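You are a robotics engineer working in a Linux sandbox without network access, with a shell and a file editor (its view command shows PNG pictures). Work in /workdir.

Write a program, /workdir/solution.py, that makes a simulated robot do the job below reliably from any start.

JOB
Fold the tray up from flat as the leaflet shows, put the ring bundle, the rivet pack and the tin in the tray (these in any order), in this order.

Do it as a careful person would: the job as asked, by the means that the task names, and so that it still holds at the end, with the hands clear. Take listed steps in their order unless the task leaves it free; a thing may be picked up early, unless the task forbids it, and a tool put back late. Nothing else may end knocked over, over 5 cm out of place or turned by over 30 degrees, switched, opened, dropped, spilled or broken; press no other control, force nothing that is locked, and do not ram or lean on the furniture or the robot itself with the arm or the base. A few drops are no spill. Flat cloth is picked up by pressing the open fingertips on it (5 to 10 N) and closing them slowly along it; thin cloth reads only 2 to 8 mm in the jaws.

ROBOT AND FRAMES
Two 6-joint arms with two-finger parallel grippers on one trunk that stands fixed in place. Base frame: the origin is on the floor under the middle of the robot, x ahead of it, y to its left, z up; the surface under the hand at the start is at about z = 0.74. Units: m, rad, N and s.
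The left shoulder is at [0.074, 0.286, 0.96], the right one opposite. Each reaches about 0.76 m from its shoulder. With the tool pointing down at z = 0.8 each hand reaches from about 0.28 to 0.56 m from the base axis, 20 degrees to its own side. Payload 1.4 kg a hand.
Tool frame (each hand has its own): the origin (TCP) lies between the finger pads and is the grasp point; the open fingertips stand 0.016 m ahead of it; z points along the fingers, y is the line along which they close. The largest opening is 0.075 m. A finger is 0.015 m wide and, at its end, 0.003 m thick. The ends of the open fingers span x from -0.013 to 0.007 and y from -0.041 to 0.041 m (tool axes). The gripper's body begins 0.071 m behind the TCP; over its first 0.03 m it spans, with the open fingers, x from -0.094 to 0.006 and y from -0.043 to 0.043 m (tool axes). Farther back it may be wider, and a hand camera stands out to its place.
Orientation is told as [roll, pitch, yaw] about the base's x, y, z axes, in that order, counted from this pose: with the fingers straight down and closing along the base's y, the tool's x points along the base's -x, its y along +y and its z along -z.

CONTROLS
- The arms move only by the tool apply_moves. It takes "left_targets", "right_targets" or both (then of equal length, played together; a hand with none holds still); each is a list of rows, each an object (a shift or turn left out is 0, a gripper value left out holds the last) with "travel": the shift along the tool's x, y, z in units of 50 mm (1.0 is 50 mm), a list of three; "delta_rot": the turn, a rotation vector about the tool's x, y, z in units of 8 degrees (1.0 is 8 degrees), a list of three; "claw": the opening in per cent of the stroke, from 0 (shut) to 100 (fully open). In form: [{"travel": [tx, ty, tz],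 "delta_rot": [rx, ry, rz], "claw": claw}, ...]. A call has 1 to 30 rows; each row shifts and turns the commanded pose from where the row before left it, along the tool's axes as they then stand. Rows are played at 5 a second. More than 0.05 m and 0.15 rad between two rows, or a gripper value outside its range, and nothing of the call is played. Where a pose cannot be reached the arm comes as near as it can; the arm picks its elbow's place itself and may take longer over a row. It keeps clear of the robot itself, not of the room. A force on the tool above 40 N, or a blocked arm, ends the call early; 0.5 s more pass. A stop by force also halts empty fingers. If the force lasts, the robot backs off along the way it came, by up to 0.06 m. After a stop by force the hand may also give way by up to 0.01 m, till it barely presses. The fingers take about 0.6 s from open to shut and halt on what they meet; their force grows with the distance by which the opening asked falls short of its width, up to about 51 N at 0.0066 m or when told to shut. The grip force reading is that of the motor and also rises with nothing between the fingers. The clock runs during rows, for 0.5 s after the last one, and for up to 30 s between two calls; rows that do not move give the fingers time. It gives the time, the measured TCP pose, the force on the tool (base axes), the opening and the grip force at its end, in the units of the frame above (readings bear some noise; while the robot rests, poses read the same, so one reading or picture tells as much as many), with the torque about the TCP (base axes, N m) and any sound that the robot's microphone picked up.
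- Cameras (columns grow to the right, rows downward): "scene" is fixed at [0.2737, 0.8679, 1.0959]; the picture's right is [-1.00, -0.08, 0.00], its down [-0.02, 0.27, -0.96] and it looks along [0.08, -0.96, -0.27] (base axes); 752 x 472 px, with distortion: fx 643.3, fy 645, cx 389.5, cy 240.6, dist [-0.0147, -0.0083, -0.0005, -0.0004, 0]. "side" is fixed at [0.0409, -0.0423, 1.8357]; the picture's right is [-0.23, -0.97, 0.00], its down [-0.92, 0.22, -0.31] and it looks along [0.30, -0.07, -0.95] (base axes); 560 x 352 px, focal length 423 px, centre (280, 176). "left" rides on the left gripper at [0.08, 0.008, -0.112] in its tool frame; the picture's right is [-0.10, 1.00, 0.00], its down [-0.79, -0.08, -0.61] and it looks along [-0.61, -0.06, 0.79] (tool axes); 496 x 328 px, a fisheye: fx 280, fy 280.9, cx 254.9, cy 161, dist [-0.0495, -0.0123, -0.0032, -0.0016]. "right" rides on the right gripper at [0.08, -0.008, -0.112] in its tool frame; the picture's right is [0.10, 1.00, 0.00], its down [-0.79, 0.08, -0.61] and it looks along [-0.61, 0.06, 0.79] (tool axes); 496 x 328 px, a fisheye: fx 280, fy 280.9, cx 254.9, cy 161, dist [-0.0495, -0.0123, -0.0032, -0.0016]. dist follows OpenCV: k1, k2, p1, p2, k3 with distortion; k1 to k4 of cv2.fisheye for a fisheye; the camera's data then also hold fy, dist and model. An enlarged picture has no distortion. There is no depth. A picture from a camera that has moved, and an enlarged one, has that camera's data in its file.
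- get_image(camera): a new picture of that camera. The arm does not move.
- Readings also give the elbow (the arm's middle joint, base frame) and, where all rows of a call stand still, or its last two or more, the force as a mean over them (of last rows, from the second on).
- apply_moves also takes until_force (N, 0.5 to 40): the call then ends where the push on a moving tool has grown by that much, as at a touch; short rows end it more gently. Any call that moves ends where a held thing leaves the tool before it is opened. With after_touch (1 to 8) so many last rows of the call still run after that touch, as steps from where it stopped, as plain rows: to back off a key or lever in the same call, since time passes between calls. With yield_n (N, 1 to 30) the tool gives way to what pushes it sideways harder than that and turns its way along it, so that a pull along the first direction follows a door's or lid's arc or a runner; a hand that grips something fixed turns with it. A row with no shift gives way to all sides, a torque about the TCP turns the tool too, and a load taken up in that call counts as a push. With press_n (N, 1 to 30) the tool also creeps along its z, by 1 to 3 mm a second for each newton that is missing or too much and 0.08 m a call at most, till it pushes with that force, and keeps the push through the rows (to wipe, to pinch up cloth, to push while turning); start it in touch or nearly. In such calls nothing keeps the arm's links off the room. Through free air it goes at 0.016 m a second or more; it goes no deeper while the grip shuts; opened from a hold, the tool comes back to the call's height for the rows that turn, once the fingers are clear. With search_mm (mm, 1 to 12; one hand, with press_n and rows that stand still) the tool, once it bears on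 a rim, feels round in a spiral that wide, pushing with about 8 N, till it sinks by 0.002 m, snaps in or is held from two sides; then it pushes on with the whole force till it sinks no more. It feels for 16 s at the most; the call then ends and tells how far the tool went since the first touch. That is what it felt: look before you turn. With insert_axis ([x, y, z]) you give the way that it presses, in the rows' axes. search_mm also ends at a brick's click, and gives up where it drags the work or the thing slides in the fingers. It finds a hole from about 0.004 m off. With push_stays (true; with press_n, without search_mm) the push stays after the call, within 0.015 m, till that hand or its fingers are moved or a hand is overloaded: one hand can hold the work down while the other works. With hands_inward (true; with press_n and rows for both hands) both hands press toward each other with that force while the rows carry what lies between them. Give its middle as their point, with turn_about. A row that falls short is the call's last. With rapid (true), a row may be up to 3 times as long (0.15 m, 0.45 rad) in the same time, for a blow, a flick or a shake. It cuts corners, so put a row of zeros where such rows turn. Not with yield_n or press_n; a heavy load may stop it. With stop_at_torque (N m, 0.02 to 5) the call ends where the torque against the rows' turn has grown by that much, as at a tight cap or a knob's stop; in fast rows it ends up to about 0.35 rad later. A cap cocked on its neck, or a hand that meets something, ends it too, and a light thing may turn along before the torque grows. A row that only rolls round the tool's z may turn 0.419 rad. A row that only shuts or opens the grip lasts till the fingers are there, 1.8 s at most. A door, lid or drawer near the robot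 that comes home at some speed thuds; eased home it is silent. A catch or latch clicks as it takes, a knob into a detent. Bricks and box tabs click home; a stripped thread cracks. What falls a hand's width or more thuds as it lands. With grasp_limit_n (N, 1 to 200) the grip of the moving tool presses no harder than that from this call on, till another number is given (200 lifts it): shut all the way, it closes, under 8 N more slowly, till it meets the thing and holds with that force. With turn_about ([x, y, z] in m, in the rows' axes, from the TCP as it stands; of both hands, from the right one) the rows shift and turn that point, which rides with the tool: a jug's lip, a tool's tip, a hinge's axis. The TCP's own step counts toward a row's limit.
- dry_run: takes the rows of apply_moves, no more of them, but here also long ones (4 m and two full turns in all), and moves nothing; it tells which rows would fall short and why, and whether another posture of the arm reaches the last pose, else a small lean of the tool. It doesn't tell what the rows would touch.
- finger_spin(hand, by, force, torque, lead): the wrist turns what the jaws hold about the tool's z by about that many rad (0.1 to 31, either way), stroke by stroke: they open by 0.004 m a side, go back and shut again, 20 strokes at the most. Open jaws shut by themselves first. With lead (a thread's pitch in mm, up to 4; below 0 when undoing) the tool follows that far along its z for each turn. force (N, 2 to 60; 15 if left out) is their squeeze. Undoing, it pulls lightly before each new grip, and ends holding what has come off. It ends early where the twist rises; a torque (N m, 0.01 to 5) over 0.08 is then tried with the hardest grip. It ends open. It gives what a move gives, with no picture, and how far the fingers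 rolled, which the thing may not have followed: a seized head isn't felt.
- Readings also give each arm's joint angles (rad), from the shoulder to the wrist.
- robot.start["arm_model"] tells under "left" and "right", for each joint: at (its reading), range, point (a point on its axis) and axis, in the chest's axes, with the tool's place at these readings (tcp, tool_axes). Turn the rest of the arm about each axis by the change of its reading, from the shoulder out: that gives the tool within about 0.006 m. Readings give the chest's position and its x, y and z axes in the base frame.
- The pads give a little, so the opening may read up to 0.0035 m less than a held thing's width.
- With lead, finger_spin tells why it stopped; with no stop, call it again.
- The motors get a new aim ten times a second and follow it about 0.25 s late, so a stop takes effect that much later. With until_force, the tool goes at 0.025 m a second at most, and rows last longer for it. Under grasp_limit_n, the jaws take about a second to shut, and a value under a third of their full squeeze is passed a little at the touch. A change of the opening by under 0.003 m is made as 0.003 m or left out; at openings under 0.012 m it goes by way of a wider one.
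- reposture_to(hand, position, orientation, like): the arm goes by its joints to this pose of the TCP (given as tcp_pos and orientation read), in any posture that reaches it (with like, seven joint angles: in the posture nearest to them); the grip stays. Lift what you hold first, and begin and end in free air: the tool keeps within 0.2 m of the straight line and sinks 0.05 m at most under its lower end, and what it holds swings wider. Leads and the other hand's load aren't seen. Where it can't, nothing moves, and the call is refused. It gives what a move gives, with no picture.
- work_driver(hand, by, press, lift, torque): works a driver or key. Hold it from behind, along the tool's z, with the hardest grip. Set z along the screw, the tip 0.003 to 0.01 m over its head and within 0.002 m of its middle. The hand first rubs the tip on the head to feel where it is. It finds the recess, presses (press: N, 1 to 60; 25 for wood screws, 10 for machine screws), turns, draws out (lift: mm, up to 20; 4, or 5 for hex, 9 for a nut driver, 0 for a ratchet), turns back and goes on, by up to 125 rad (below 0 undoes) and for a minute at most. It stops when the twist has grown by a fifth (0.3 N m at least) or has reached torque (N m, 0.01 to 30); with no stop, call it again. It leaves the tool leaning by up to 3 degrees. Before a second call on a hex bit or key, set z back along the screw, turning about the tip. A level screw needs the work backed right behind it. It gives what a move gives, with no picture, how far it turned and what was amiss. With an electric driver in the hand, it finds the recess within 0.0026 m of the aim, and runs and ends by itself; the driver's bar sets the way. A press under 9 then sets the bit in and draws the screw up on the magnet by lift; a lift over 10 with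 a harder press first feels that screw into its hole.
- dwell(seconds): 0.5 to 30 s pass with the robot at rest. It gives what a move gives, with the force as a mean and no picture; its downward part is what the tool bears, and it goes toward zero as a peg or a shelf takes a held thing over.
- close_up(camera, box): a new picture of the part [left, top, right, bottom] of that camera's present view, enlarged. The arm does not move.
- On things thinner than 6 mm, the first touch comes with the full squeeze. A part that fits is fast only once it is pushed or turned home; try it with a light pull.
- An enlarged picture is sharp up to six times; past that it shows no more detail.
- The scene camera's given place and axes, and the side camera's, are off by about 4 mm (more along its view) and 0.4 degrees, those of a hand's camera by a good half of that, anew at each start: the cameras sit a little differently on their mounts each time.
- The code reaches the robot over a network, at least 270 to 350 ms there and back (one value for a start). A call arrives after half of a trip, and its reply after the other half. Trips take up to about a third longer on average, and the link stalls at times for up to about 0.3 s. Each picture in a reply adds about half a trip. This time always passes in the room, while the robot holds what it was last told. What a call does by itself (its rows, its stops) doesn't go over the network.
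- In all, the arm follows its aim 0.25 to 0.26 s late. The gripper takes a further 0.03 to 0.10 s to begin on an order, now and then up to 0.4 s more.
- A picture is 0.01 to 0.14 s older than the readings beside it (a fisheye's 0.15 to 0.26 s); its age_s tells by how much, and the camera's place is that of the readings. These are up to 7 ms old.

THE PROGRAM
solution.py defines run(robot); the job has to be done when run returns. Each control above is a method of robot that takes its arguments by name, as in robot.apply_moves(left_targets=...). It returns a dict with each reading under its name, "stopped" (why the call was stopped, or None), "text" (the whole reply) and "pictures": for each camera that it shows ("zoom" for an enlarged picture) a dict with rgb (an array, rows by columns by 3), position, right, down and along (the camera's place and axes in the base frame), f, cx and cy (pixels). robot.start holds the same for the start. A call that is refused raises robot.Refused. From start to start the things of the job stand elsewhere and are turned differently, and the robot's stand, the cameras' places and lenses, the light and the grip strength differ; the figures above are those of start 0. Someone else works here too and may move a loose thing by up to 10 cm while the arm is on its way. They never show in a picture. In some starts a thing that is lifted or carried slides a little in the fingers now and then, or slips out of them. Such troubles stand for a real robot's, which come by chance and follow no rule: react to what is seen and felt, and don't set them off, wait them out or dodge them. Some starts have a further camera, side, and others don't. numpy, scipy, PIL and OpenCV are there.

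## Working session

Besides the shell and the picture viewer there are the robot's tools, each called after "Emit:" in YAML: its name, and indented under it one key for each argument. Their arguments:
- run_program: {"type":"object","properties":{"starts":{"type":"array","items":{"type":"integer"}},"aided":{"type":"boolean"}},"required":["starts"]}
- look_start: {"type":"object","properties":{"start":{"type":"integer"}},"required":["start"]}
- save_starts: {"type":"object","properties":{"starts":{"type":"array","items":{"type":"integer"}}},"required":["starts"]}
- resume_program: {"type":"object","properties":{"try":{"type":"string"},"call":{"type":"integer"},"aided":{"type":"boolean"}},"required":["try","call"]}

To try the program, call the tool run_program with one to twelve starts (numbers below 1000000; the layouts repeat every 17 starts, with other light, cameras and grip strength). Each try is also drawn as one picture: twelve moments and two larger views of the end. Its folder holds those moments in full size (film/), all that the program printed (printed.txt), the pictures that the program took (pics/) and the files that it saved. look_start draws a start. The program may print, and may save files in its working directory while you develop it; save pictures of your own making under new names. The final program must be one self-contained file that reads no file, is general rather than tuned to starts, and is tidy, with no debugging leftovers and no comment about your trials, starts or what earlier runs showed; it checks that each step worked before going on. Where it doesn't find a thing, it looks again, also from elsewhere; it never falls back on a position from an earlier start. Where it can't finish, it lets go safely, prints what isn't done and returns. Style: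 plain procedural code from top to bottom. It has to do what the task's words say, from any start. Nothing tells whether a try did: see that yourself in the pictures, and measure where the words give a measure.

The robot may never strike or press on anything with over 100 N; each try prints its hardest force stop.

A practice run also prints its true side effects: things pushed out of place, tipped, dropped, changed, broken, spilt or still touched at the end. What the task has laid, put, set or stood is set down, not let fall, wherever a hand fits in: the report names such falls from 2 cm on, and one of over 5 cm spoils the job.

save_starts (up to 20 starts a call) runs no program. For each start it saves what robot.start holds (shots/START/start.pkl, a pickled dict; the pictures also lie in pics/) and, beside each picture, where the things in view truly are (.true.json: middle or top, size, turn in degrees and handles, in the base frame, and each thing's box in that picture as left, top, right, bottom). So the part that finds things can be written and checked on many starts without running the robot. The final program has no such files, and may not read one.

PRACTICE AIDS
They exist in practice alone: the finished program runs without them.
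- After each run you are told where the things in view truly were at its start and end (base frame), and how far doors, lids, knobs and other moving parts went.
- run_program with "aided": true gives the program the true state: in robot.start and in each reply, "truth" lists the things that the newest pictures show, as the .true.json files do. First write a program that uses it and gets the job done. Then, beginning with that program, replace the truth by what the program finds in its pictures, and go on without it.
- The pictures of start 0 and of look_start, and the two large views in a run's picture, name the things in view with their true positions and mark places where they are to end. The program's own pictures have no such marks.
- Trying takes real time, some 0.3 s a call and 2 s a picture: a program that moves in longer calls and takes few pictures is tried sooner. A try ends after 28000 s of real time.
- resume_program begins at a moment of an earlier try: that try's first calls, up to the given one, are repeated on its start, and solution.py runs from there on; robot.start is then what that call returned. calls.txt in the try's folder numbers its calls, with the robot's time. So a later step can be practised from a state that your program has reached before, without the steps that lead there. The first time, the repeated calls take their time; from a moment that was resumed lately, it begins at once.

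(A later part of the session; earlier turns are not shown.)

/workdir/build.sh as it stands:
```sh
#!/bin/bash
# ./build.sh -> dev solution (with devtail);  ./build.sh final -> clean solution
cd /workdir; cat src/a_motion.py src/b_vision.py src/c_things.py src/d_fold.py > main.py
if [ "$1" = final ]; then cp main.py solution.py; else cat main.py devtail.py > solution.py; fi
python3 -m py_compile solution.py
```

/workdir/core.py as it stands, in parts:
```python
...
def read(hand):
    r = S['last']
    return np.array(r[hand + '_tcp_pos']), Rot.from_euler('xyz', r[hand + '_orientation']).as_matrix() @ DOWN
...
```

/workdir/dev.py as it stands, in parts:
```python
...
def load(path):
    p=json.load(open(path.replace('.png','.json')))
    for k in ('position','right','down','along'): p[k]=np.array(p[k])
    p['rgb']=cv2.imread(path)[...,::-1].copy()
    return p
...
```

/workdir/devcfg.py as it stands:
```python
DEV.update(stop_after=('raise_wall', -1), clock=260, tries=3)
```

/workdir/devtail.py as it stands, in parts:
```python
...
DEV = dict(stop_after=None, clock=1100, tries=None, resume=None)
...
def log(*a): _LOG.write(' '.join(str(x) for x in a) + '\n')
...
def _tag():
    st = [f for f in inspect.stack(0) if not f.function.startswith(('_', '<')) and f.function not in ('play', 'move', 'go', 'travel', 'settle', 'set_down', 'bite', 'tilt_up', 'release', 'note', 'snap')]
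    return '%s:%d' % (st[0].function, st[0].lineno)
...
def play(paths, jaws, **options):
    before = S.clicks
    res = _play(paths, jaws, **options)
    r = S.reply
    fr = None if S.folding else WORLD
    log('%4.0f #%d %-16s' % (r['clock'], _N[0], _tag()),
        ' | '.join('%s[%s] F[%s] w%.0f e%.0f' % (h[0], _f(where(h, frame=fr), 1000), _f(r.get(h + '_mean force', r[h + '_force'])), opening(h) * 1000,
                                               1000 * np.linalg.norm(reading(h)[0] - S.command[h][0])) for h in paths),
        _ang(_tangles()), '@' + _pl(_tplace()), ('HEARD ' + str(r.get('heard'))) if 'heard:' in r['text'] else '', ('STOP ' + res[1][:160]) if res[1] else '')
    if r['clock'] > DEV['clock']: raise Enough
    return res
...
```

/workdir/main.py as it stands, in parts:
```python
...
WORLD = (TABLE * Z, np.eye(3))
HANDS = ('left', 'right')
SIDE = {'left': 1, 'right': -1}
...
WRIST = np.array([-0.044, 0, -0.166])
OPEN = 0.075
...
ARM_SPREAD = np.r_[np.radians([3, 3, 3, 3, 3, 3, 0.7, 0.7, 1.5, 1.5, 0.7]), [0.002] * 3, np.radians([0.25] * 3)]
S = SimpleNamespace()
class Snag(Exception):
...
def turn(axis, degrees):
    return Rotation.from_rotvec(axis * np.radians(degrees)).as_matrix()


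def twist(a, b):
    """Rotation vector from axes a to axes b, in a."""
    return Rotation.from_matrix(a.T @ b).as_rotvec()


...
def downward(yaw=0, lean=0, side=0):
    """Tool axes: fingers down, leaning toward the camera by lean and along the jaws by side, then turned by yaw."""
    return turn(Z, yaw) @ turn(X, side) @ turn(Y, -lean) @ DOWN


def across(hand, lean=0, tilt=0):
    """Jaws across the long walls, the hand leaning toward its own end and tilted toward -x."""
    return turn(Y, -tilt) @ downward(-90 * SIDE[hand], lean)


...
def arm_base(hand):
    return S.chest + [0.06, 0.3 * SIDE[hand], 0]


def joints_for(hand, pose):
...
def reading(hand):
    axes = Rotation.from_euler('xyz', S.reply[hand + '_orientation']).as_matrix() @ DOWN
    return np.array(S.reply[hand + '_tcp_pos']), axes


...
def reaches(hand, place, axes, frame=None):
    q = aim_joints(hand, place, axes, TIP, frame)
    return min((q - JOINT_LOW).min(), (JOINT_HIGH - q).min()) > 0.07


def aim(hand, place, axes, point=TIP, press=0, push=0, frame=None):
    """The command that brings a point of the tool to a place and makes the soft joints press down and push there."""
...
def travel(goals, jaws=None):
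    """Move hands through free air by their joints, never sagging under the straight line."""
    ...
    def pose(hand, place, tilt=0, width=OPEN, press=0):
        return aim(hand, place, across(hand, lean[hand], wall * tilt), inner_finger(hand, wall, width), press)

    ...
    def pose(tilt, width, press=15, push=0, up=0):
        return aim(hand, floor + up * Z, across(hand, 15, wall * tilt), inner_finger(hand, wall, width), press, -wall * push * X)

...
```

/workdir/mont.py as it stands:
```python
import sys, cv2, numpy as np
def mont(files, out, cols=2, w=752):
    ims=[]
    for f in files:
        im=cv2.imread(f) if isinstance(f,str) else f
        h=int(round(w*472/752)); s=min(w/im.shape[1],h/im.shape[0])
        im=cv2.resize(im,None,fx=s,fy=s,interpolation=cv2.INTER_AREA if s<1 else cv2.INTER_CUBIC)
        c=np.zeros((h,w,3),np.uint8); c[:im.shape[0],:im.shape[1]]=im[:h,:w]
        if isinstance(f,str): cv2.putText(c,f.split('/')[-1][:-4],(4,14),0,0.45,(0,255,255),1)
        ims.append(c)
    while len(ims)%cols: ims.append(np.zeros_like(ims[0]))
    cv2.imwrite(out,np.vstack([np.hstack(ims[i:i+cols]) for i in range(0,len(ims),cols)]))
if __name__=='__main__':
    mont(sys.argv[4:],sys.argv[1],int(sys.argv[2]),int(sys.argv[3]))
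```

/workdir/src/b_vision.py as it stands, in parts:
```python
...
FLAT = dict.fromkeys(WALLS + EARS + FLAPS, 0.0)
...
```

```bash
cd /workdir; for d in runs/053_start*; do echo $d $(tail -1 $d/log.txt); done; grep -h "STOP" runs/053_start*/log.txt | cut -c1-150 | awk '{print $3}' | sort | uniq -c; grep -n -B1 "STOP" runs/053_start0/log.txt | head -8 | cut -c1-200; cat f1.txt | grep -v "^The tray" | cut -c1-170
```

```text
runs/053_start0 END clock 158 real 472 cpu 12 home 0.355
runs/053_start1 END clock 261 real 839 cpu 27 home 0.355
runs/053_start10 END clock 237 real 763 cpu 22 home 0.355
runs/053_start12 END clock 94 real 311 cpu 7 home 0.355
runs/053_start13 END clock 211 real 689 cpu 14 home 0.355
runs/053_start14 END clock 148 real 566 cpu 12 home 0.381
runs/053_start15 END clock 142 real 423 cpu 11 home 0.355
runs/053_start16 END clock 206 real 723 cpu 12 home 0.371
runs/053_start4 END clock 75 real 211 cpu 6 home 0.355
runs/053_start6 END clock 194 real 704 cpu 14 home 0.371
runs/053_start8 END clock 185 real 681 cpu 15 home 0.411
runs/053_start9 END clock 260 real 840 cpu 24 home 0.355
      4 back_off:284
      1 drag_blank:1003
      3 drag_blank:991
      2 raise_wall:1075
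     10 raise_wall:1078
      2 raise_wall:1096
      1 raise_wall:1098
      3 shift:834
      1 shift:846
44- 101 #57 raise_wall:1077  l[-89 80 4] F[-1 -0 20] w61 e42  @350 2 2.0  
45: 103 #58 raise_wall:1078  r[-87 -85 4] F[-1 -1 1] w74 e0  @350 2 2.0  STOP out of reach
--
56- 121 #68 raise_wall:1072  l[-87 82 11] F[-0 -0 -1] w75 e4 | r[-86 -82 12] F[2 -1 17] w75 e2  @333 -23 1.0  
57: 123 #69 raise_wall:1075  l[-89 82 5] F[-0 -0 -1] w75 e0  @333 -23 1.0  STOP out of reach
--
68- 141 #79 raise_wall:1072  l[-89 85 15] F[-1 -0 -1] w75 e6 | r[-87 -79 14] F[-1 -1 1] w75 e1  @333 -23 1.0  
69: 143 #80 raise_wall:1075  l[-89 82 5] F[-1 -0 -1] w75 e0  @333 -23 1.0  STOP out of reach
1 sim 621 cpu 26 pics 62 home 0.355 look err [1.4 0.6 0.2 0.8 0.1] [[-0.0, 54.0], [-2.0, -51.0], [-0.0, 3.0]]
2 sim 605 cpu 26 pics 60 home 0.355 look err [1.3 1.2 0.2 4.5 0.1] [[4.0, 54.0], [-4.0, -50.0], [0.0, 4.0]]
3 sim 608 cpu 26 pics 60 home 0.355 look err [1.1 2.6 0.3 3.2 0.1] [[1.0, 57.0], [-2.0, -49.0], [1.0, 5.0]]
     bite:1058 [0.512 0.029 0.186]
     set_down:1050 [0.512 0.025 0.186]
     tilt_up:1063 [0.261 0.027 0.186]
     release:1067 [0.222 0.028 0.182]
     raise_wall:1091 [0.55  0.027 0.211]
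     raise_wall:1092 [0.553 0.019 0.211]
     turn_ear:1199 [0.42  0.029 0.163]
     turn_ear:1200 [0.681 0.029 0.179]
4 sim 660 cpu 35 pics 66 home 0.355 look err [1.1 1.8 0.2 3.2 0.1] [[-2.0, 55.0], [2.0, -50.0], [-0.0, 4.0]]
     turn_ear:1199 [0.444 0.03  0.086]
     turn_ear:1200 [0.717 0.03  0.141]
5 sim 581 cpu 29 pics 58 home 0.355 look err [1.2 2.2 0.3 3.5 0.1] [[-1.0, 55.0], [1.0, -49.0], [1.0, 6.0]]
     turn_ear:1199 [0.415 0.029 0.083]
     turn_ear:1200 [0.688 0.029 0.118]
6 sim 632 cpu 28 pics 62 home 0.371 look err [0.9 2.7 0.2 4.8 0.1] [[0.0, 56.0], [-0.0, -49.0], [1.0, 4.0]]
7 sim 620 cpu 27 pics 62 home 0.371 look err [0.4 0.7 0.1 0.7 0.1] [[-2.0, 54.0], [1.0, -50.0], [0.0, 4.0]]
     turn_ear:1199 [0.491 0.028 0.079]
     turn_ear:1200 [0.77  0.028 0.114]
9 sim 623 cpu 27 pics 62 home 0.355 look err [0.8 2.8 0.3 3.9 0.1] [[2.0, 56.0], [-2.0, -49.0], [0.0, 6.0]]
10 sim 629 cpu 27 pics 62 home 0.355 look err [0.9 2.3 0.3 3.6 0.1] [[1.0, 56.0], [-1.0, -49.0], [-0.0, 4.0]]
11 sim 607 cpu 29 pics 60 home 0.355 look err [1.1 1.2 0.3 1.9 0.1] [[-2.0, 55.0], [1.0, -50.0], [0.0, 3.0]]
12 sim 653 cpu 31 pics 64 home 0.355 look err [1.4 1.4 0.3 1.  0.1] [[0.0, 54.0], [-1.0, -49.0], [-0.0, 4.0]]
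13 sim 652 cpu 30 pics 63 home 0.371 look err [0.9 1.7 0.3 3.1 0.1] [[2.0, 54.0], [-3.0, -50.0], [-0.0, 3.0]]
     release:1067 [-0.018  0.045  0.129]
15 sim 626 cpu 30 pics 62 home 0.355 look err [1.3 0.7 0.4 0.9 0.1] [[1.0, 54.0], [-1.0, -50.0], [0.0, 4.0]]
     turn_ear:1199 [0.427 0.029 0.088]
     turn_ear:1200 [0.692 0.029 0.124]
16 sim 662 cpu 29 pics 64 home 0.371 look err [0.8 2.2 0.3 3.9 0.1] [[-0.0, 56.0], [1.0, -49.0], [0.0, 4.0]]
Trouble as I put the rivet pack in the tray: the rivet pack is not in sight
Trouble as I put the rivet pack in the tray: the rivet pack is not in sight
Trouble as I put the rivet pack in the tray: the rivet pack is not in sight
Trouble as I put the rivet pack in the tray: the rivet pack is not in sight
Trouble as I put the rivet pack in the tray: the rivet pack is not in sight
Trouble as I put the rivet pack in the tray: the rivet pack is not in sight
Stopped: could not put the rivet pack in the tray. Not done: put the rivet pack in the tray; put the tin in the tray.
0 sim 725 cpu 40 pics 151 home 0.355 look err [0.9 2.7 0.2 5.3 0.1] [[0.0, 57.0], [189.0, -417.0], [-95.0, -439.0]]
```

```bash
cd /workdir && for d in runs/053_start*; do echo $d $(stat -c %y $d/state_000.pkl | cut -c12-19) $(stat -c %y $d/log.txt| cut -c12-19) $(stat -c %y $d/film.png| cut -c12-19); done; grep -rh "out of reach" runs/0[0-4]*/log.txt runs/0[0-4]*/printed.txt 2>/dev/null | cut -c1-330 | sort | uniq | head -8; cut -c1-170 runs/053_start0/log.txt | sed -n 1,48p
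```

```text
runs/053_start0 19:07:02 19:14:54 00:00:00
runs/053_start1 19:07:51 19:21:50 00:00:00
runs/053_start10 19:07:02 19:19:45 00:00:00
runs/053_start12 19:07:51 19:13:01 00:00:00
runs/053_start13 19:06:12 19:17:41 00:00:00
runs/053_start14 19:06:13 19:15:38 00:00:00
runs/053_start15 19:06:13 19:13:16 00:00:00
runs/053_start16 19:07:45 19:19:48 00:00:00
runs/053_start4 19:07:04 19:10:35 00:00:00
runs/053_start6 19:06:53 19:18:37 00:00:00
runs/053_start8 19:06:11 19:17:32 00:00:00
runs/053_start9 19:07:44 19:21:44 00:00:00
   STOP left hand out of reach, approached as far as the arm can: row 1 (row 1: the arm would meet the other arm; short by 0.025 m and 0.035 rad)
   STOP left hand out of reach, approached as far as the arm can: row 4 (row 4: the arm would meet the robot's body; short by 0.01 m and 0.017 rad)
   STOP left hand out of reach, approached as far as the arm can: row 6 (row 6: the arm would meet the robot's body; short by 0.005 m and 0.035 rad)
   STOP right hand out of reach, approached as far as the arm can: row 1 (row 1: the arm would meet the other arm; short by 0.007 m and 0.0 rad)
   STOP right hand out of reach, approached as far as the arm can: row 1 (row 1: the arm would meet the other arm; short by 0.012 m and 0.0 rad)
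   STOP right hand out of reach, approached as far as the arm can: row 1 (row 1: the arm would meet the other arm; short by 0.015 m and 0.017 rad)
   STOP right hand out of reach, approached as far as the arm can: row 3 (row 3: the arm would meet the other arm; short by 0.018 m and 0.0 rad)
   TEXT left hand out of reach, approached as far as the arm can: row 1 (row 1: the arm would meet the robot's body; short by 0.006 m and 0.0 rad) | left joints allow a turn about the tool's z of: [0.0, -2.793] | right joints allow a turn about the tool's z of: [2.967, -0.524]
== survey ()  clock 0 call 0
   2 #1 views_from:701   l[271 129 210] F[0 -1 1] w0 e1 | r[270 -129 211] F[-1 -1 0] w0 e2  @313 -29 2.0  
   6 #4 views_from:701   l[268 329 210] F[4 1 3] w0 e2 | r[271 -331 209] F[-0 2 0] w0 e2  @313 -29 2.0  
   9 #7 views_from:701   l[389 270 189] F[-2 0 -0] w75 e1 | r[389 -272 189] F[5 1 1] w75 e2  @313 -29 2.0  
  14 #10 views_from:701   l[371 262 169] F[2 0 1] w75 e3 | r[371 -261 170] F[0 0 -0] w75 e1  @313 -29 2.0  
  18 #13 views_from:701   l[331 121 179] F[1 -0 0] w0 e2 | r[330 -120 179] F[1 -0 -1] w0 e1  @313 -29 2.0  
  CAL 10 315 -34 1.6 true 313 -29 2.0 l[1.4 1.3 -1.8 0.0 2.0 0.4 -0.3 0.1 0.4 -1.2 -0.8] r[0.3 -0.3 -0.4 -0.8 1.4 -4.7 0.1 0.1 0.4 -1.4 -0.3] cpu 1.2
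  SPOT ring bundle 10 484 297 173.2 m0.74  true 479 303 171.0 tilt 0
  SPOT rivet pack 10 542 -428 130.6 m0.68  true 542 -419 128.0 tilt 0
  SPOT tin 10 256 -448 104.1 m0.79  true 258 -441 63.0 tilt 0
== clear_away ('ring bundle',)  clock 18 call 15
  24 #16 stand_aside:270  r[282 -331 179] F[2 0 -0] w0 e2  @313 -29 2.0  
  27 #17 go_over:798      l[470 297 93] F[-5 -1 -0] w75 e3  @313 -29 2.0  
  SPOT ring bundle 1 487 297 165.1 m0.85  true 479 303 171.0 tilt 0
  30 #19 shift:834        l[489 298 15] F[-0 1 -0] w65 e2  @313 -29 2.0  
  34 #20 shift:835        l[488 298 13] F[1 0 -0] w35 e1  @313 -29 2.0  
  38 #21 shift:839        l[519 281 26] F[1 0 -0] w35 e3  @313 -29 2.0  
  39 #22 shift:846        l[519 280 15] F[1 0 -0] w35 e1  @313 -29 2.0  
  41 #23 shift:856        l[519 281 15] F[-3 0 0] w46 e2  @313 -29 2.0  
  43 #24 shift:857        l[520 280 85] F[-3 0 0] w46 e5  @313 -29 2.0  
  SPOT ring bundle 1 519 277 161.3 m0.84  true 511 286 167.0 tilt 0
== clear_away ('rivet pack',)  clock 43 call 25
== clear_away ('tin',)  clock 43 call 25
== bring_blank_home ()  clock 43 call 25
  47 #26 views_from:701   l[332 121 178] F[-3 0 0] w4 e3 | r[329 -120 179] F[1 0 0] w0 e2  @313 -29 2.0  
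  CAL 2 315 -34 1.5 true 313 -29 2.0 l[1.4 1.4 -2.0 0.1 2.0 0.3 -0.3 0.1 0.5 -1.2 -0.8] r[0.3 -0.3 -0.5 -0.8 1.4 -4.7 0.1 0.1 0.4 -1.2 -0.2] cpu 1.1
  51 #29 drag_blank:990   l[312 92 81] F[-3 0 0] w0 e2 | r[319 -158 83] F[1 0 0] w0 e1  @313 -29 2.0  
  54 #30 drag_blank:991   l[306 98 3] F[-3 0 0] w0 e16 | r[310 -164 3] F[1 0 0] w0 e13  @313 -29 2.0  
  57 #31 drag_blank:999   l[349 134 3] F[-3 0 0] w0 e16 | r[349 -131 4] F[1 0 0] w0 e9  @351 1 2.0  
  59 #32 drag_blank:1005  l[349 135 84] F[-3 0 0] w0 e0 | r[350 -132 83] F[1 0 0] w0 e1  @351 1 2.0  
  61 #33 views_from:701   l[330 121 182] F[-3 0 0] w0 e2 | r[330 -121 181] F[1 0 0] w0 e1  @351 1 2.0  
  CAL 2 355 -4 1.5 true 351 1 2.0 l[1.4 1.4 -2.1 0.1 2.0 0.3 -0.3 0.1 0.5 -1.1 -0.6] r[0.2 -0.3 -0.6 -0.8 1.4 -4.7 0.1 0.1 0.5 -1.1 -0.1] cpu 1.1
  65 #36 views_from:701   l[307 109 112] F[-3 0 0] w0 e3 | r[306 -109 111] F[1 0 0] w0 e2  @351 1 2.0  
  69 #39 views_from:701   l[356 130 93] F[-3 0 0] w0 e4 | r[355 -131 91] F[1 0 0] w0 e2  @351 1 2.0  
  74 #42 views_from:701   l[405 180 90] F[-3 0 0] w0 e0 | r[404 -180 88] F[1 0 0] w0 e2  @351 1 2.0  
  78 #45 views_from:701   l[356 160 110] F[-3 0 0] w0 e1 | r[356 -159 110] F[1 0 0] w0 e1  @351 1 2.0  
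  81 #48 views_from:701   l[317 160 113] F[-3 0 0] w0 e3 | r[316 -161 111] F[1 0 0] w0 e2  @351 1 2.0  
  84 #51 views_from:701   l[356 190 141] F[-3 0 0] w0 e1 | r[356 -190 140] F[1 0 0] w0 e1  @351 1 2.0  
  CAL 12 354 -2 1.8 true 351 1 2.0 l[1.2 0.3 -1.4 -0.1 2.0 0.4 0.1 0.3 1.0 -0.7 -0.6] r[0.6 -0.9 -0.4 -1.2 1.5 -4.6 0.5 0.3 0.9 -0.5 -0.4] cpu 2.1
== raise_wall (-1,)  clock 84 call 53
  89 #54 raise_wall:1071  l[-84 140 84] F[-3 0 0] w74 e2 | r[-86 -139 84] F[1 0 0] w75 e1  @351 1 2.0  
  92 #55 raise_wall:1072  l[-85 80 15] F[-3 0 0] w74 e3 | r[-86 -82 15] F[1 0 0] w75 e2  @351 1 2.0  
  94 #56 raise_wall:1075  l[-85 79 5] F[-3 0 0] w74 e45  @351 1 2.0  
 101 #57 raise_wall:1077  l[-89 80 4] F[-1 -0 20] w61 e42  @350 2 2.0  
 103 #58 raise_wall:1078  r[-87 -85 4] F[-1 -1 1] w74 e0  @350 2 2.0  STOP out of reach
!! SNAG raise_wall out of reach
 105 #59 back_off:282     l[-95 80 4] F[-4 -0 20] w74 e5  @350 1 2.0  
 107 #60 back_off:284     l[-105 111 74] F[-4 -0 20] w75 e34  @350 1 2.0  
```

```bash
cd /workdir && for k in 4 12 15 1 9; do echo "--$k"; grep -B1 "STOP" runs/053_start$k/log.txt | grep -v "^--" | head -6 | cut -c1-150 | sed 's/F\[[^]]*\]//g'; done; grep -h "CAL 12" runs/053_start*/log.txt | cut -c1-45; grep -h -A1 "LOOK" runs/053_start{6,8,14,16}/log.txt | grep LOOK | cut -c1-170
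```

```text
--4
  SPOT rivet pack 1 248 -244 4.3 m0.93  true 262 -243 4.0 tilt 0
  51 #29 shift:834        r[249 -245 21]  w75 e0  @308 -41 48.0  STOP out of reach
  SPOT rivet pack 1 248 -244 4.0 m0.94  true 262 -243 4.0 tilt 0
  59 #34 shift:834        r[245 -244 21]  w75 e0  @308 -41 48.0  STOP out of reach
  SPOT rivet pack 1 248 -244 4.4 m0.94  true 262 -243 4.0 tilt 0
  68 #40 shift:834        r[246 -242 21]  w75 e0  @308 -41 48.0  STOP out of reach
--12
  84 #40 drag_blank:999   l[332 163 6]  w0 e44 | r[394 -82 3]  w0 e22  @377 56 -41.0  
  85 #41 drag_blank:1003  l[328 161 6]  w0 e0 | r[395 -83 3]  w0 e0  @376 55 -40.0  STOP out of reach
  87 #42 back_off:282     l[326 148 8]  w30 e13  @376 55 -40.0  
  88 #43 back_off:284     l[324 148 9]  w30 e0  @376 55 -39.0  STOP out of reach
  90 #44 back_off:282     l[322 138 12]  w60 e10  @375 55 -39.0  
  91 #45 back_off:284     l[322 138 12]  w60 e0  @375 55 -39.0  STOP out of reach
--15
  56 #30 shift:839        r[249 -351 24]  w48 e2  @317 -120 28.0  
  58 #31 shift:846        r[250 -352 14]  w48 e0  @317 -120 28.0  STOP out of reach
  93 #50 drag_blank:990   l[256 -15 87]  w0 e5 | r[377 -230 82]  w0 e1  @317 -120 28.0  
  95 #51 drag_blank:991   l[256 -15 33]  w0 e0 | r[377 -230 29]  w0 e0  @317 -120 28.0  STOP out of reach
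 110 #60 drag_blank:990   l[257 -14 85]  w0 e3 | r[376 -229 80]  w0 e3  @317 -120 28.0  
 112 #61 drag_blank:991   l[256 -15 32]  w0 e0 | r[379 -230 27]  w0 e0  @317 -120 28.0  STOP out of reach
--1
 142 #77 raise_wall:1077  l[-89 80 3]  w66 e44  @349 8 4.0  
 145 #78 raise_wall:1078  r[-89 -84 6]  w75 e0  @349 8 4.0  STOP out of reach
 218 #118 raise_wall:1077  l[-90 80 3]  w66 e44  @351 5 2.0  
 221 #119 raise_wall:1078  r[-88 -83 5]  w75 e0  @351 5 2.0  STOP out of reach
--9
 144 #78 raise_wall:1077  l[-90 81 4]  w60 e38  @358 12 0.0  
 146 #79 raise_wall:1078  r[-92 -83 7]  w75 e0  @358 12 0.0  STOP out of reach
 226 #122 raise_wall:1077  l[-91 82 3]  w56 e37  @364 13 2.0  
 229 #123 raise_wall:1078  r[-93 -81 5]  w75 e0  @364 13 2.0  STOP out of reach
  CAL 12 354 -2 1.8 true 351 1 2.0 l[1.2 0.3 
  CAL 12 352 -2 2.2 true 353 8 3.0 l[1.0 -0.4
  CAL 12 354 -6 0.6 true 355 5 2.0 l[1.1 -0.5
  CAL 12 352 -2 1.5 true 353 9 3.0 l[1.9 -0.6
  CAL 12 360 0 0.7 true 360 12 2.0 l[1.9 -0.8
  CAL 12 355 -2 -0.6 true 340 -3 0.0 l[0.2 -1
  CAL 12 376 4 -2.2 true 373 2 -3.0 l[-1.0 -1
  CAL 12 371 9 -1.9 true 381 3 -2.0 l[0.8 -1.
  CAL 12 369 3 -2.2 true 373 -5 -4.0 l[-1.0 -
  CAL 12 408 -3 3.0 true 423 -8 2.0 l[-1.0 -0
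  CAL 12 354 -1 -3.1 true 361 12 0.0 l[3.8 -1
  CAL 12 359 -2 -1.2 true 365 12 2.0 l[3.8 -1
  LOOK look:1408 q 0.79 375 2 -3.9 Wn=62  TRUE 378 -6 -6.0 Wn=61
  LOOK look:1408 q 0.78 414 -3 0.5 Wn=63  TRUE 427 -8 0.0 Wn=62
  LOOK look:1408 q 0.81 377 2 -3.6 Wn=61  TRUE 374 1 -4.0 Wn=61
  LOOK look:1408 q 0.80 378 9 -3.0 Wn=62  TRUE 388 4 -3.0 Wn=62
```

```bash
cd /workdir && grep -h "SPOT" runs/053_start*/log.txt | awk '{print}' | cut -c8-90 | python3 -c "
import sys,re
for l in sys.stdin:
    m=re.match(r'(ring bundle|rivet pack|tin) (\d+) (.*?) +true (.*)',l)
    n,v,a,b=m.groups()
    if a=='-' or b.startswith('-') and len(b)<3: print('MISS',l.strip()); continue
    a=a.split();b=b.split();d=[float(a[i])-float(b[i]) for i in range(3)];d[2]=(d[2]+90)%180-90
    if abs(d[0])>12 or abs(d[1])>12 or (n!='tin' and abs(d[2])>8) or 'LYING' in l or float(a[3][1:])<.6: print(l.strip(),[round(x) for x in d])
"; grep -h SPOT runs/053_start*/log.txt | wc -l
```

```text
ring bundle 10 553 477 25.7 m0.67  true 539 491 19.0 tilt 0 [14, -14, 7]
rivet pack 10 404 -188 122.6 m0.85  true 412 -174 124.0 tilt 0 [-8, -14, -1]
rivet pack 1 403 -187 122.4 m0.95  true 412 -174 124.0 tilt 0 [-9, -13, -2]
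rivet pack 1 400 -362 121.9 m0.95  true 415 -351 124.0 tilt 0 [-15, -11, -2]
ring bundle 10 349 349 92.3 m0.66  true 335 347 101.0 tilt 0 [14, 2, -9]
rivet pack 10 630 -255 100.1 m0.57  true 609 -258 94.0 tilt 0 [21, 3, 6]
tin 10 359 -292 15.5 m0.74  true 340 -293 132.0 tilt 0 [19, 1, 64]
ring bundle 1 352 329 100.2 m0.58  true 335 347 101.0 tilt 0 [17, -18, -1]
ring bundle 1 355 332 104.3 m0.61  true 335 347 101.0 tilt 0 [20, -15, 3]
ring bundle 1 433 404 104.3 m0.82  true 419 401 102.0 tilt 0 [14, 3, 2]
tin 1 367 -287 100.0 m0.80  true 340 -293 132.0 tilt 0 [27, 6, -32]
tin 1 447 -340 142.5 m0.79  true 423 -346 131.0 tilt 0 [24, 6, 12]
ring bundle 10 333 392 75.2 m0.67  true 339 390 65.0 tilt 0 [-6, 2, 10]
rivet pack 10 622 -15 110.6 m0.52  true 618 -22 107.0 tilt 0 [4, 7, 4]
tin 1 321 -159 75.9 m0.80  true 303 -169 16.0 tilt 0 [18, 10, 60]
tin 1 301 -324 31.7 m0.85  true 287 -325 16.0 tilt 0 [14, 1, 16]
ring bundle 10 268 271 31.2 m0.66  true 272 271 23.0 tilt 0 [-4, 0, 8]
rivet pack 1 505 -307 160.0 m0.85  true 502 -309 151.0 tilt 0 [3, 2, 9]
ring bundle 10 527 402 62.8 m0.67  true 541 390 69.0 tilt 0 [-14, 12, -6]
rivet pack 10 563 -144 7.3 m0.56  true 568 -151 6.0 tilt 0 [-5, 7, 1]
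rivet pack 10 246 -243 1.7 m0.79  true 262 -243 4.0 tilt 0 [-16, 0, -2]
tin 10 430 -283 177.0 m0.75  true 445 -281 129.0 tilt 0 [-15, -2, 48]
rivet pack 1 248 -244 4.3 m0.93  true 262 -243 4.0 tilt 0 [-14, -1, 0]
rivet pack 1 248 -244 4.0 m0.94  true 262 -243 4.0 tilt 0 [-14, -1, 0]
rivet pack 1 248 -244 4.4 m0.94  true 262 -243 4.0 tilt 0 [-14, -1, 0]
ring bundle 10 344 388 78.9 m0.68  true 364 379 74.0 tilt 0 [-20, 9, 5]
tin 1 380 -270 103.3 m0.84  true 365 -280 141.0 tilt 0 [15, 10, -38]
ring bundle 10 511 350 75.9 m0.75  true 528 342 106.0 tilt 0 [-17, 8, -30]
ring bundle 1 511 351 101.1 m0.87  true 528 342 106.0 tilt 0 [-17, 9, -5]
ring bundle 1 510 353 105.2 m0.91  true 528 342 106.0 tilt 0 [-18, 11, -1]
ring bundle 1 461 388 105.0 m0.91  true 481 379 105.0 tilt 0 [-20, 9, 0]
rivet pack 10 483 -175 61.2 m0.67  true 498 -154 68.0 tilt 0 [-15, -21, -7]
tin 10 320 -253 91.3 m0.79  true 339 -240 1.0 tilt 0 [-19, -13, -90]
rivet pack 1 485 -174 65.6 m0.93  true 498 -154 68.0 tilt 0 [-13, -20, -2]
rivet pack 1 520 -328 65.6 m0.93  true 540 -305 68.0 tilt 0 [-20, -23, -2]
83
```

```bash
cd /workdir && sed -i "s/_f(r.get(h + '_mean force', r\[h + '_force'\]))/_f(r[h + '_force'])/; s/('STOP ' + res\[1\]\[:160\]) if res\[1\] else ''/('STOP ' + (r['stopped'] or ' '.join(l for l in r['text'].split('\\\\n') if 'out of reach' in l))[:200]) if res[1] else ''/" devtail.py && sed -i "s/'release', 'note', 'snap')/'release', 'note', 'snap', 'look')/" devtail.py && grep -n "STOP" devtail.py | cut -c1-60 && cat > probe.py <<'E'
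def _probe(robot):
    S.__dict__.update(robot=robot, reply=robot.start, chest=np.array(robot.start['chest position']), clicks=0, adrift=set(),
                      arm={hand: np.zeros(len(ARM_SPREAD)) for hand in HANDS}, tip_rise=dict.fromkeys(HANDS, 0.0), folding=False, tray={**FLAT, 'x': 0, 'y': 0, 'yaw': 0})
    S.command = {hand: reading(hand) for hand in HANDS}
    rg = np.random.default_rng(int(robot.start['left_tcp_pos'][1] * 1e6) % 99991)
    travel({h: aim(h, [0.36, SIDE[h] * 0.36, 0.16], downward(), frame=WORLD) for h in HANDS}, dict.fromkeys(HANDS, OPEN))
    def rows(h, poses):
        out, (p, a) = [], S.command[h]
        for q, b in poses:
            out.append({'travel': ((q - p) @ a / 0.05).tolist(), 'delta_rot': (np.degrees(twist(a, b)) / 8).tolist()}); p, a = q, b
        return out
    data, t0 = [], time.time()
    while time.time() - t0 < 240:
        two = rg.random() < 0.5; plan = {}
        for h in (HANDS if two else [HANDS[rg.integers(2)]]):
            s = SIDE[h]
            while True:
                if rg.random() < (0.6 if two else 0.3): a = across(h, rg.uniform(0, 40), rg.uniform(-35, 35)) @ turn(Z, rg.uniform(-15, 15))
                else: a = downward(s * rg.uniform(-130, 70), rg.uniform(-5, 35), s * rg.uniform(-55 if two else -35, 20))
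                z = rg.uniform(-0.04, 0.12)
                if two:
                    x = rg.uniform(0.27, 0.45) if h == 'left' else np.clip(x + rg.normal() * 0.05, 0.27, 0.47)
                    A, B = [x, s * 0.26, z], [x, s * 0.0, z]
                else:
                    y = rg.uniform(-0.08, 0.45); A, B = [0.4, s * y, z], [0.12, s * y, z]
                if reaches(h, np.array(A), a, WORLD): break
            plan[h] = [aim(h, np.array(P), a, frame=WORLD) for P in (A, B)]
        try: r = robot.dry_run(**{h + '_targets': rows(h, p) for h, p in plan.items()})
        except robot.Refused as e: r = {'text': 'REFUSED ' + str(e)}
        data.append((plan, {k: v for k, v in r.items() if k != 'truth'}))
        if len(data) < 8: log(r)
    pickle.dump((dict(S.command), data), open('probe.pkl', 'wb')); log(len(data))
DEV.update(resume=_probe)
E
cp devcfg.py devcfg_stage1.py; cp probe.py devcfg.py; ./build.sh
```

```text
49:        _ang(_tangles()), '@' + _pl(_tplace()), ('HEARD '
```

Emit:
run_program:
  starts: [0,3]

```text
start 0: the program ran to its end; ended at 85 s after 236 calls; force stops 0; side effects: none; picture: runs/054_start0/film.png
truly, at the start (base frame, m): tray middle [0.313, -0.029, 0.741], turned 92.0 degrees; ring bundle middle [0.479, 0.303, 0.761], turned 171.0 degrees; tray inside top [0.309, -0.029, 0.742], turned 92.0 degrees; rivet pack middle [0.542, -0.419, 0.756], turned 128.0 degrees; tin middle [0.258, -0.441, 0.756], turned -117.0 degrees; tray right outer wall middle [0.308, 0.098, 0.741], turned to 0.0 degrees (shut 90.0, open 0.0); tray right back ear middle [0.218, 0.096, 0.741], turned to 0.0 degrees (shut 90.0, open 0.0); tray back wall middle [0.221, -0.032, 0.741], turned to 0.0 degrees (shut 90.0, open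 0.0); tray right wall top middle [0.307, 0.126, 0.741], turned to 0.0 degrees (shut 90.0, open 0.0); tray right inner wall middle [0.306, 0.154, 0.741], turned to 0.0 degrees (shut 90.0, open 0.0); tray right front ear middle [0.399, 0.102, 0.741], turned to 0.0 degrees (shut 90.0, open 0.0); tray front wall middle [0.405, -0.026, 0.741], turned to 0.0 degrees (shut 90.0, open 0.0); tray left wall top middle [0.318, -0.184, 0.741], turned to 0.0 degrees (shut 90.0, open 0.0); tray left outer wall middle [0.317, -0.156, 0.741], turned to 0.0 degrees (shut 90.0, open 0.0); tray left inner wall middle [0.319, -0.212, 0.741], turned to 0.0 degrees (shut 90.0, open 0.0); tray left back ear middle [0.226, -0.16, 0.741], turned to 0.0 degrees (shut 90.0, open 0.0)
truly, at the end (base frame, m): tray middle [0.313, -0.029, 0.741], turned 92.0 degrees; ring bundle middle [0.479, 0.303, 0.761], turned 171.0 degrees; tray inside top [0.309, -0.029, 0.742], turned 92.0 degrees; rivet pack middle [0.542, -0.419, 0.756], turned 128.0 degrees; tin middle [0.258, -0.441, 0.756], turned -117.0 degrees; tray left inner wall middle [0.319, -0.212, 0.741], turned to 0.0 degrees (shut 90.0, open 0.0); tray left wall top middle [0.318, -0.184, 0.741], turned to 0.0 degrees (shut 90.0, open 0.0); tray left outer wall middle [0.317, -0.156, 0.741], turned to 0.0 degrees (shut 90.0, open 0.0); tray right inner wall middle [0.306, 0.154, 0.741], turned to 0.0 degrees (shut 90.0, open 0.0); tray left front ear middle [0.407, -0.153, 0.741], turned to 0.0 degrees (shut 90.0, open 0.0); tray right wall top middle [0.307, 0.126, 0.741], turned to 0.0 degrees (shut 90.0, open 0.0); tray left back ear middle [0.226, -0.16, 0.741], turned to 0.0 degrees (shut 90.0, open 0.0); pen holder middle [0.316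, 0.645, 0.773], turned -90.0 degrees; tray right front ear middle [0.399, 0.102, 0.741], turned to 0.0 degrees (shut 90.0, open 0.0); tray right outer wall middle [0.308, 0.098, 0.741], turned to 0.0 degrees (shut 90.0, open 0.0); tray right back ear middle [0.218, 0.096, 0.741], turned to 0.0 degrees (shut 90.0, open 0.0)
truly, parts that move: tray right outer wall turns from 90 (shut) to 0 (open) degrees: 0 at the start, 0 to 0 on the way, 0 at the end; tray right back ear turns from 90 (shut) to 0 (open) degrees: 0 at the start, 0 to 0 on the way, 0 at the end; tray back wall turns from 90 (shut) to 0 (open) degrees: 0 at the start, 0 to 0 on the way, 0 at the end; tray right wall top turns from 90 (shut) to 0 (open) degrees: 0 at the start, 0 to 0 on the way, 0 at the end; tray right inner wall turns from 90 (shut) to 0 (open) degrees: 0 at the start, 0 to 0 on the way, 0 at the end; tray right front ear turns from 90 (shut) to 0 (open) degrees: 0 at the start, 0 to 0 on the way, 0 at the end; tray front wall turns from 90 (shut) to 0 (open) degrees: 0 at the start, 0 to 0 on the way, 0 at the end; tray left wall top turns from 90 (shut) to 0 (open) degrees: 0 at the start, 0 to 0 on the way, 0 at the end

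start 3: the program ran to its end; ended at 86 s after 220 calls; force stops 0; side effects: none; picture: runs/054_start3/film.png
truly, at the start (base frame, m): tray middle [0.405, -0.076, 0.741], turned -113.0 degrees; ring bundle middle [0.51, 0.224, 0.761], turned -107.0 degrees; tray inside top [0.409, -0.078, 0.742], turned -113.0 degrees; rivet pack middle [0.505, -0.351, 0.756], turned -175.0 degrees; tin middle [0.333, -0.338, 0.756], turned 6.0 degrees; tray right inner wall middle [0.335, -0.245, 0.741], turned to 0.0 degrees (shut 90.0, open 0.0); tray right wall top middle [0.346, -0.219, 0.741], turned to 0.0 degrees (shut 90.0, open 0.0); tray right outer wall middle [0.357, -0.193, 0.741], turned to 0.0 degrees (shut 90.0, open 0.0); tray front wall middle [0.32, -0.041, 0.741], turned to 0.0 degrees (shut 90.0, open 0.0); tray left front ear middle [0.371, 0.077, 0.741], turned to 0.0 degrees (shut 90.0, open 0.0); tray right front ear middle [0.273, -0.159, 0.741], turned to 0.0 degrees (shut 90.0, open 0.0); tray right back ear middle [0.44, -0.229, 0.741], turned to 0.0 degrees (shut 90.0, open 0.0); tray left outer wall middle [0.454, 0.041, 0.741], turned to 0.0 degrees (shut 90.0, open 0.0); tray left wall top middle [0.465, 0.067, 0.741], turned to 0.0 degrees (shut 90.0, open 0.0); tray left inner wall middle [0.475, 0.093, 0.741], turned to 0.0 degrees (shut 90.0, open 0.0); tray back wall middle [0.49, -0.111, 0.741], turned to 0.0 degrees (shut 90.0, open 0.0)
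truly, at the end (base frame, m): tray middle [0.405, -0.076, 0.741], turned -113.0 degrees; ring bundle middle [0.51, 0.224, 0.761], turned -107.0 degrees; tray inside top [0.409, -0.078, 0.742], turned -113.0 degrees; rivet pack middle [0.505, -0.351, 0.756], turned -175.0 degrees; tin middle [0.333, -0.338, 0.756], turned 6.0 degrees; tray right inner wall middle [0.335, -0.245, 0.741], turned to 0.0 degrees (shut 90.0, open 0.0); tray right wall top middle [0.346, -0.219, 0.741], turned to 0.0 degrees (shut 90.0, open 0.0); tray right back ear middle [0.44, -0.229, 0.741], turned to 0.0 degrees (shut 90.0, open 0.0); tray right outer wall middle [0.357, -0.193, 0.741], turned to 0.0 degrees (shut 90.0, open 0.0); touch-up pen middle [0.415, 0.612, 0.817], turned -90.0 degrees; tray right front ear middle [0.273, -0.159, 0.741], turned to 0.0 degrees (shut 90.0, open 0.0); pen holder middle [0.416, 0.645, 0.773], turned -90.0 degrees; tray back wall middle [0.49, -0.111, 0.741], turned to 0.0 degrees (shut 90.0, open 0.0); tray left front ear middle [0.371, 0.077, 0.741], turned to 0.0 degrees (shut 90.0, open 0.0); tray left inner wall middle [0.475, 0.093, 0.741], turned to 0.0 degrees (shut 90.0, open 0.0); tray left wall top middle [0.465, 0.067, 0.741], turned to 0.0 degrees (shut 90.0, open 0.0)
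truly, parts that move: tray right inner wall turns from 90 (shut) to 0 (open) degrees: 0 at the start, 0 to 0 on the way, 0 at the end; tray right wall top turns from 90 (shut) to 0 (open) degrees: 0 at the start, 0 to 0 on the way, 0 at the end; tray right outer wall turns from 90 (shut) to 0 (open) degrees: 0 at the start, 0 to 0 on the way, 0 at the end; tray front wall turns from 90 (shut) to 0 (open) degrees: 0 at the start, 0 to 0 on the way, 0 at the end; tray left front ear turns from 90 (shut) to 0 (open) degrees: 0 at the start, 0 to 0 on the way, 0 at the end; tray right front ear turns from 90 (shut) to 0 (open) degrees: 0 at the start, 0 to 0 on the way, 0 at the end; tray right back ear turns from 90 (shut) to 0 (open) degrees: 0 at the start, 0 to 0 on the way, 0 at the end; tray left outer wall turns from 90 (shut) to 0 (open) degrees: 0 at the start, 0 to 0 on the way, 0 at the end
```

```bash
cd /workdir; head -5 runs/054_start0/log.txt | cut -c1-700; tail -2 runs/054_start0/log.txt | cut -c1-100
```

```text
   3 #1 run:1432         l[360 360 159] F[0 1 -1] w75 e1 | r[359 -360 161] F[0 -1 1] w75 e1  @-  
{'stopped': None, 'text': "right hand would fall short: row 2 (row 2: the arm would meet the robot's body; short by 0.071 m and 0.0 rad; no clear posture reaches the last pose from here)", 'right hand would fall short': "row 2 (row 2: the arm would meet the robot's body; short by 0.071 m and 0.0 rad; no clear posture reaches the last pose from here)", 'pictures': {}}
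{'stopped': None, 'text': 'left hand would fall short: row 2 (row 2: the arm would meet the other arm; short by 0.012 m and 0.0 rad; another posture of the arm reaches the last pose)\nright hand would fall short: row 2 (row 2: the arm would meet the other arm; short by 0.013 m and 0.0 rad; another posture of the arm reaches the last pose)', 'left hand would fall short': 'row 2 (row 2: the arm would meet the other arm; short by 0.012 m and 0.0 rad; another posture of the arm reaches the last pose)', 'right hand would fall short': 'row 2 (row 2: the arm would meet the other arm; short by 0.013 m and 0.0 rad; another posture of the arm reaches the last pose)', 'pictures': {}}
{'stopped': None, 'text': 'left hand would fall short: row 2 (row 2: the arm would meet the other arm; short by 0.007 m and 0.0 rad; another posture of the arm reaches the last pose)\nright hand would fall short: row 2 (row 2: joint 4 at its end (1 is at the shoulder); short by 0.022 m and 0.0 rad; no clear posture reaches the last pose from here; it does with the tool turned by [-0.087, -0.244, 0.017] rad about the base axes)', 'left hand would fall short': 'row 2 (row 2: the arm would meet the other arm; short by 0.007 m and 0.0 rad; another posture of the arm reaches the last pose)', 'right hand would fall short': 'row 2 (row 2: joint 4 at its end (1 is at the shoulder); short by 0.022 m 
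{'stopped': None, 'text': "left hand would fall short: row 2 (row 2: the arm would meet the robot's body; short by 0.086 m and 0.0 rad; no clear posture reaches the last pose from here)", 'left hand would fall short': "row 2 (row 2: the arm would meet the robot's body; short by 0.086 m and 0.0 rad; no clear posture reaches the last pose from here)", 'pictures': {}}
235
END clock 3 real 247 cpu 2 home 0.000
```

```bash
cd /workdir && cat > col.py <<'E'
exec(open('main.py').read())
import pickle,glob,collections
S.chest=np.array([0,0,.96]); np.set_printoptions(precision=3,suppress=True,linewidth=200)
def links(h,pose):
    q=joints_for(h,pose); m=-SIDE[h]; o=np.array([np.cos(q[0]*m),np.sin(q[0]*m),0]); d=lambda a:np.sin(a)*o+np.cos(a)*Z
    sh=arm_base(h)+.02*o; el=sh+.264*d(q[1]); j4=el+.2522*d(q[1]+q[2]-.24); w=pose[0]+pose[1]@WRIST
    return q,el,j4,w
one,two,free2=[],[],[]; why=collections.Counter()
for f in glob.glob('runs/054_*/probe.pkl'):
    cmd,data=pickle.load(open(f,'rb'))
    for plan,r in data:
        res={}
        for h in plan:
            t=r.get(h+' hand would fall short','')
            m=re.findall(r'row (\d): ([^;]*); short by ([\d.]+) m and ([\d.]+)',t); res[h]=m
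            why[len(plan),tuple((a,b) for a,b,_,_ in m)]+=1
        def bound(h):
            A,B=plan[h]; s=float(res[h][0][2]) if res[h] else 0; u=(A[0]-B[0])/np.linalg.norm(A[0]-B[0]); return B[0]+u*s,B[1]
        if any(m and (m[0][0]=='1' or float(m[0][3])>.02) for m in res.values()): continue
        if len(plan)==1:
            h=list(plan)[0]; one.append((h,bound(h),res[h][0][1] if res[h] else ''))
        else: two.append(({h:bound(h) for h in plan},{h:res[h][0][1] if res[h] else '' for h in plan}))
if __name__=='__main__':
    for k,v in why.most_common(12): print(v,k)
    rows=[]
    for h,p,w in one:
        if 'body' in w:
            q,el,j4,wr=links(h,p); M=np.array([1,SIDE[h],1]); cam=p[0]+p[1]@[.08,0,-.112]
            rows.append(np.r_[p[0]*M,wr*M,j4*M,cam*M,q[2]])
    rows=np.array(rows); rows=rows[np.argsort(rows[:,4])]; print(len(rows)); print('tcp wrist j4 cam q3'); print((rows[::5]*1000).round().astype(int))
E
python3 col.py
```

```text
289 (2, (('2', 'the arm would meet the other arm'),))
224 (1, (('2', "the arm would meet the robot's body"),))
131 (2, ())
9 (2, (('2', 'joint 4 at its end (1 is at the shoulder)'),))
8 (2, (('1', "the arm would meet the robot's body"),))
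7 (1, (('2', 'joint 6 at its end (1 is at the shoulder)'),))
3 (1, (('2', 'joint 3 at its end (1 is at the shoulder)'),))
1 (2, (('2', "the arm would meet the robot's body"),))
1 (1, ())
224
tcp wrist j4 cam q3
[[ 239  -53  845  167  -94  996  165  -86 1069  212   26  955 1637]
 [ 260    4  736  240  -52  897  240  -52  971  181   54  838 1756]
 [ 172   17  872  183  -29 1037  187  -41 1110   72   -5  964 1756]
 [ 209  -41  826  263  -14  987  254    1 1059  202   73  903 1888]
 [ 255    9  747  172    1  898  162   29  966  190  108  818 2284]
 [ 237   57  754  233   23  922  231   26  996  250  143  861 2115]
 [ 257  -16  739  268   29  905  263   36  978  194  -69  849 2076]
 [ 201  119  852  203   46 1007  221   14 1072  136    6  897 2008]
 [ 173  -37  866  156   60 1006  138  106 1061   61   22  918 2525]
 [ 237   76  746  219   68  917  208   83  989  206  175  836 2397]
 [ 251  116  789  194   74  946  187   86 1019  218  197  895 2433]
 [ 228   63  774  241   81  945  229   95 1016  222  177  852 2363]
 [ 222  106  725  256   92  893  253   95  967  178  183  831 2321]
 [ 243  124  785  216   97  952  209  107 1025  232  215  888 2446]
 [ 141   80  858  224  112 1004  221  116 1078  160  199  923 2354]
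 [ 213  156  782  225  134  952  220  140 1026  130  201  883 2518]
 [ 198  167  823  197  139  992  198  136 1066   99  114  902 2496]
 [ 181  182  875  173  149 1043  169  154 1116   75  196  961 2479]
 [ 201  144  795  192  157  966  180  170 1037   92  133  877 2691]
 [ 223  222  798  254  167  958  268  157 1030  264  292  909 2404]
 [ 276  178  726  278  176  897  262  185  969  186  231  815 2534]
 [ 206  207  850  239  186 1017  254  177 1089  282  285  935 2389]
 [ 205  179  866  227  189 1036  217  195 1109  175  282  953 2478]
 [ 247  180  758  260  195  928  245  203 1000  181  265  843 2615]
 [ 213  244  822  228  203  989  231  201 1063  217  326  933 2564]
 [ 214  223  777  252  211  944  260  207 1017  229  322  870 2552]
 [ 204  244  874  199  229 1045  190  233 1118  181  340  970 2579]
 [ 262  159  739  283  237  890  263  243  961  184  254  800 2627]
 [ 159  258  872  223  245 1031  242  239 1102  185  357  964 2489]
 [ 206  243  785  294  258  932  325  252  999  232  355  861 2363]
 [ 272  182  769  282  265  920  260  268  990  185  273  826 2650]
 [ 227  346  771  260  288  930  280  287 1001  273  414  882 2570]
 [ 197  226  727  280  296  860  316  295  925  205  358  767 2422]
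 [ 198  330  862  207  304 1031  196  304 1104  128  242  941 2648]
 [ 273  297  771  249  312  941  226  311 1011  195  222  856 2772]
 [ 298  244  729  289  327  879  269  325  950  189  272  808 2627]
 [ 217  240  829  214  332  975  201  329 1047  125  239  931 2786]
 [ 225  399  848  231  350 1012  209  344 1083  146  309  915 2658]
 [ 275  270  760  265  361  906  254  357  979  186  258  865 2659]
 [ 311  412  773  275  372  936  240  360 1000  189  389  834 2695]
 [ 191  401  809  231  375  974  224  372 1047  118  339  908 2666]
 [ 210  419  826  279  389  980  303  399 1049  227  505  932 2333]
 [ 255  350  855  185  415  997  165  397 1067  138  315  919 2741]
 [ 241  416  809  199  433  975  195  430 1048  159  508  869 2632]
 [ 212  395  797  260  475  941  293  504 1001  185  523  839 2178]]
```

```bash
cd /workdir && ls runs/053_start4/film | head -3; python3 mont.py pics/m.png 2 700 shots/10/pics/000_scene.png shots/8/pics/000_scene.png
```

```text
00_0s.png
01_6s.png
02_13s.png
```

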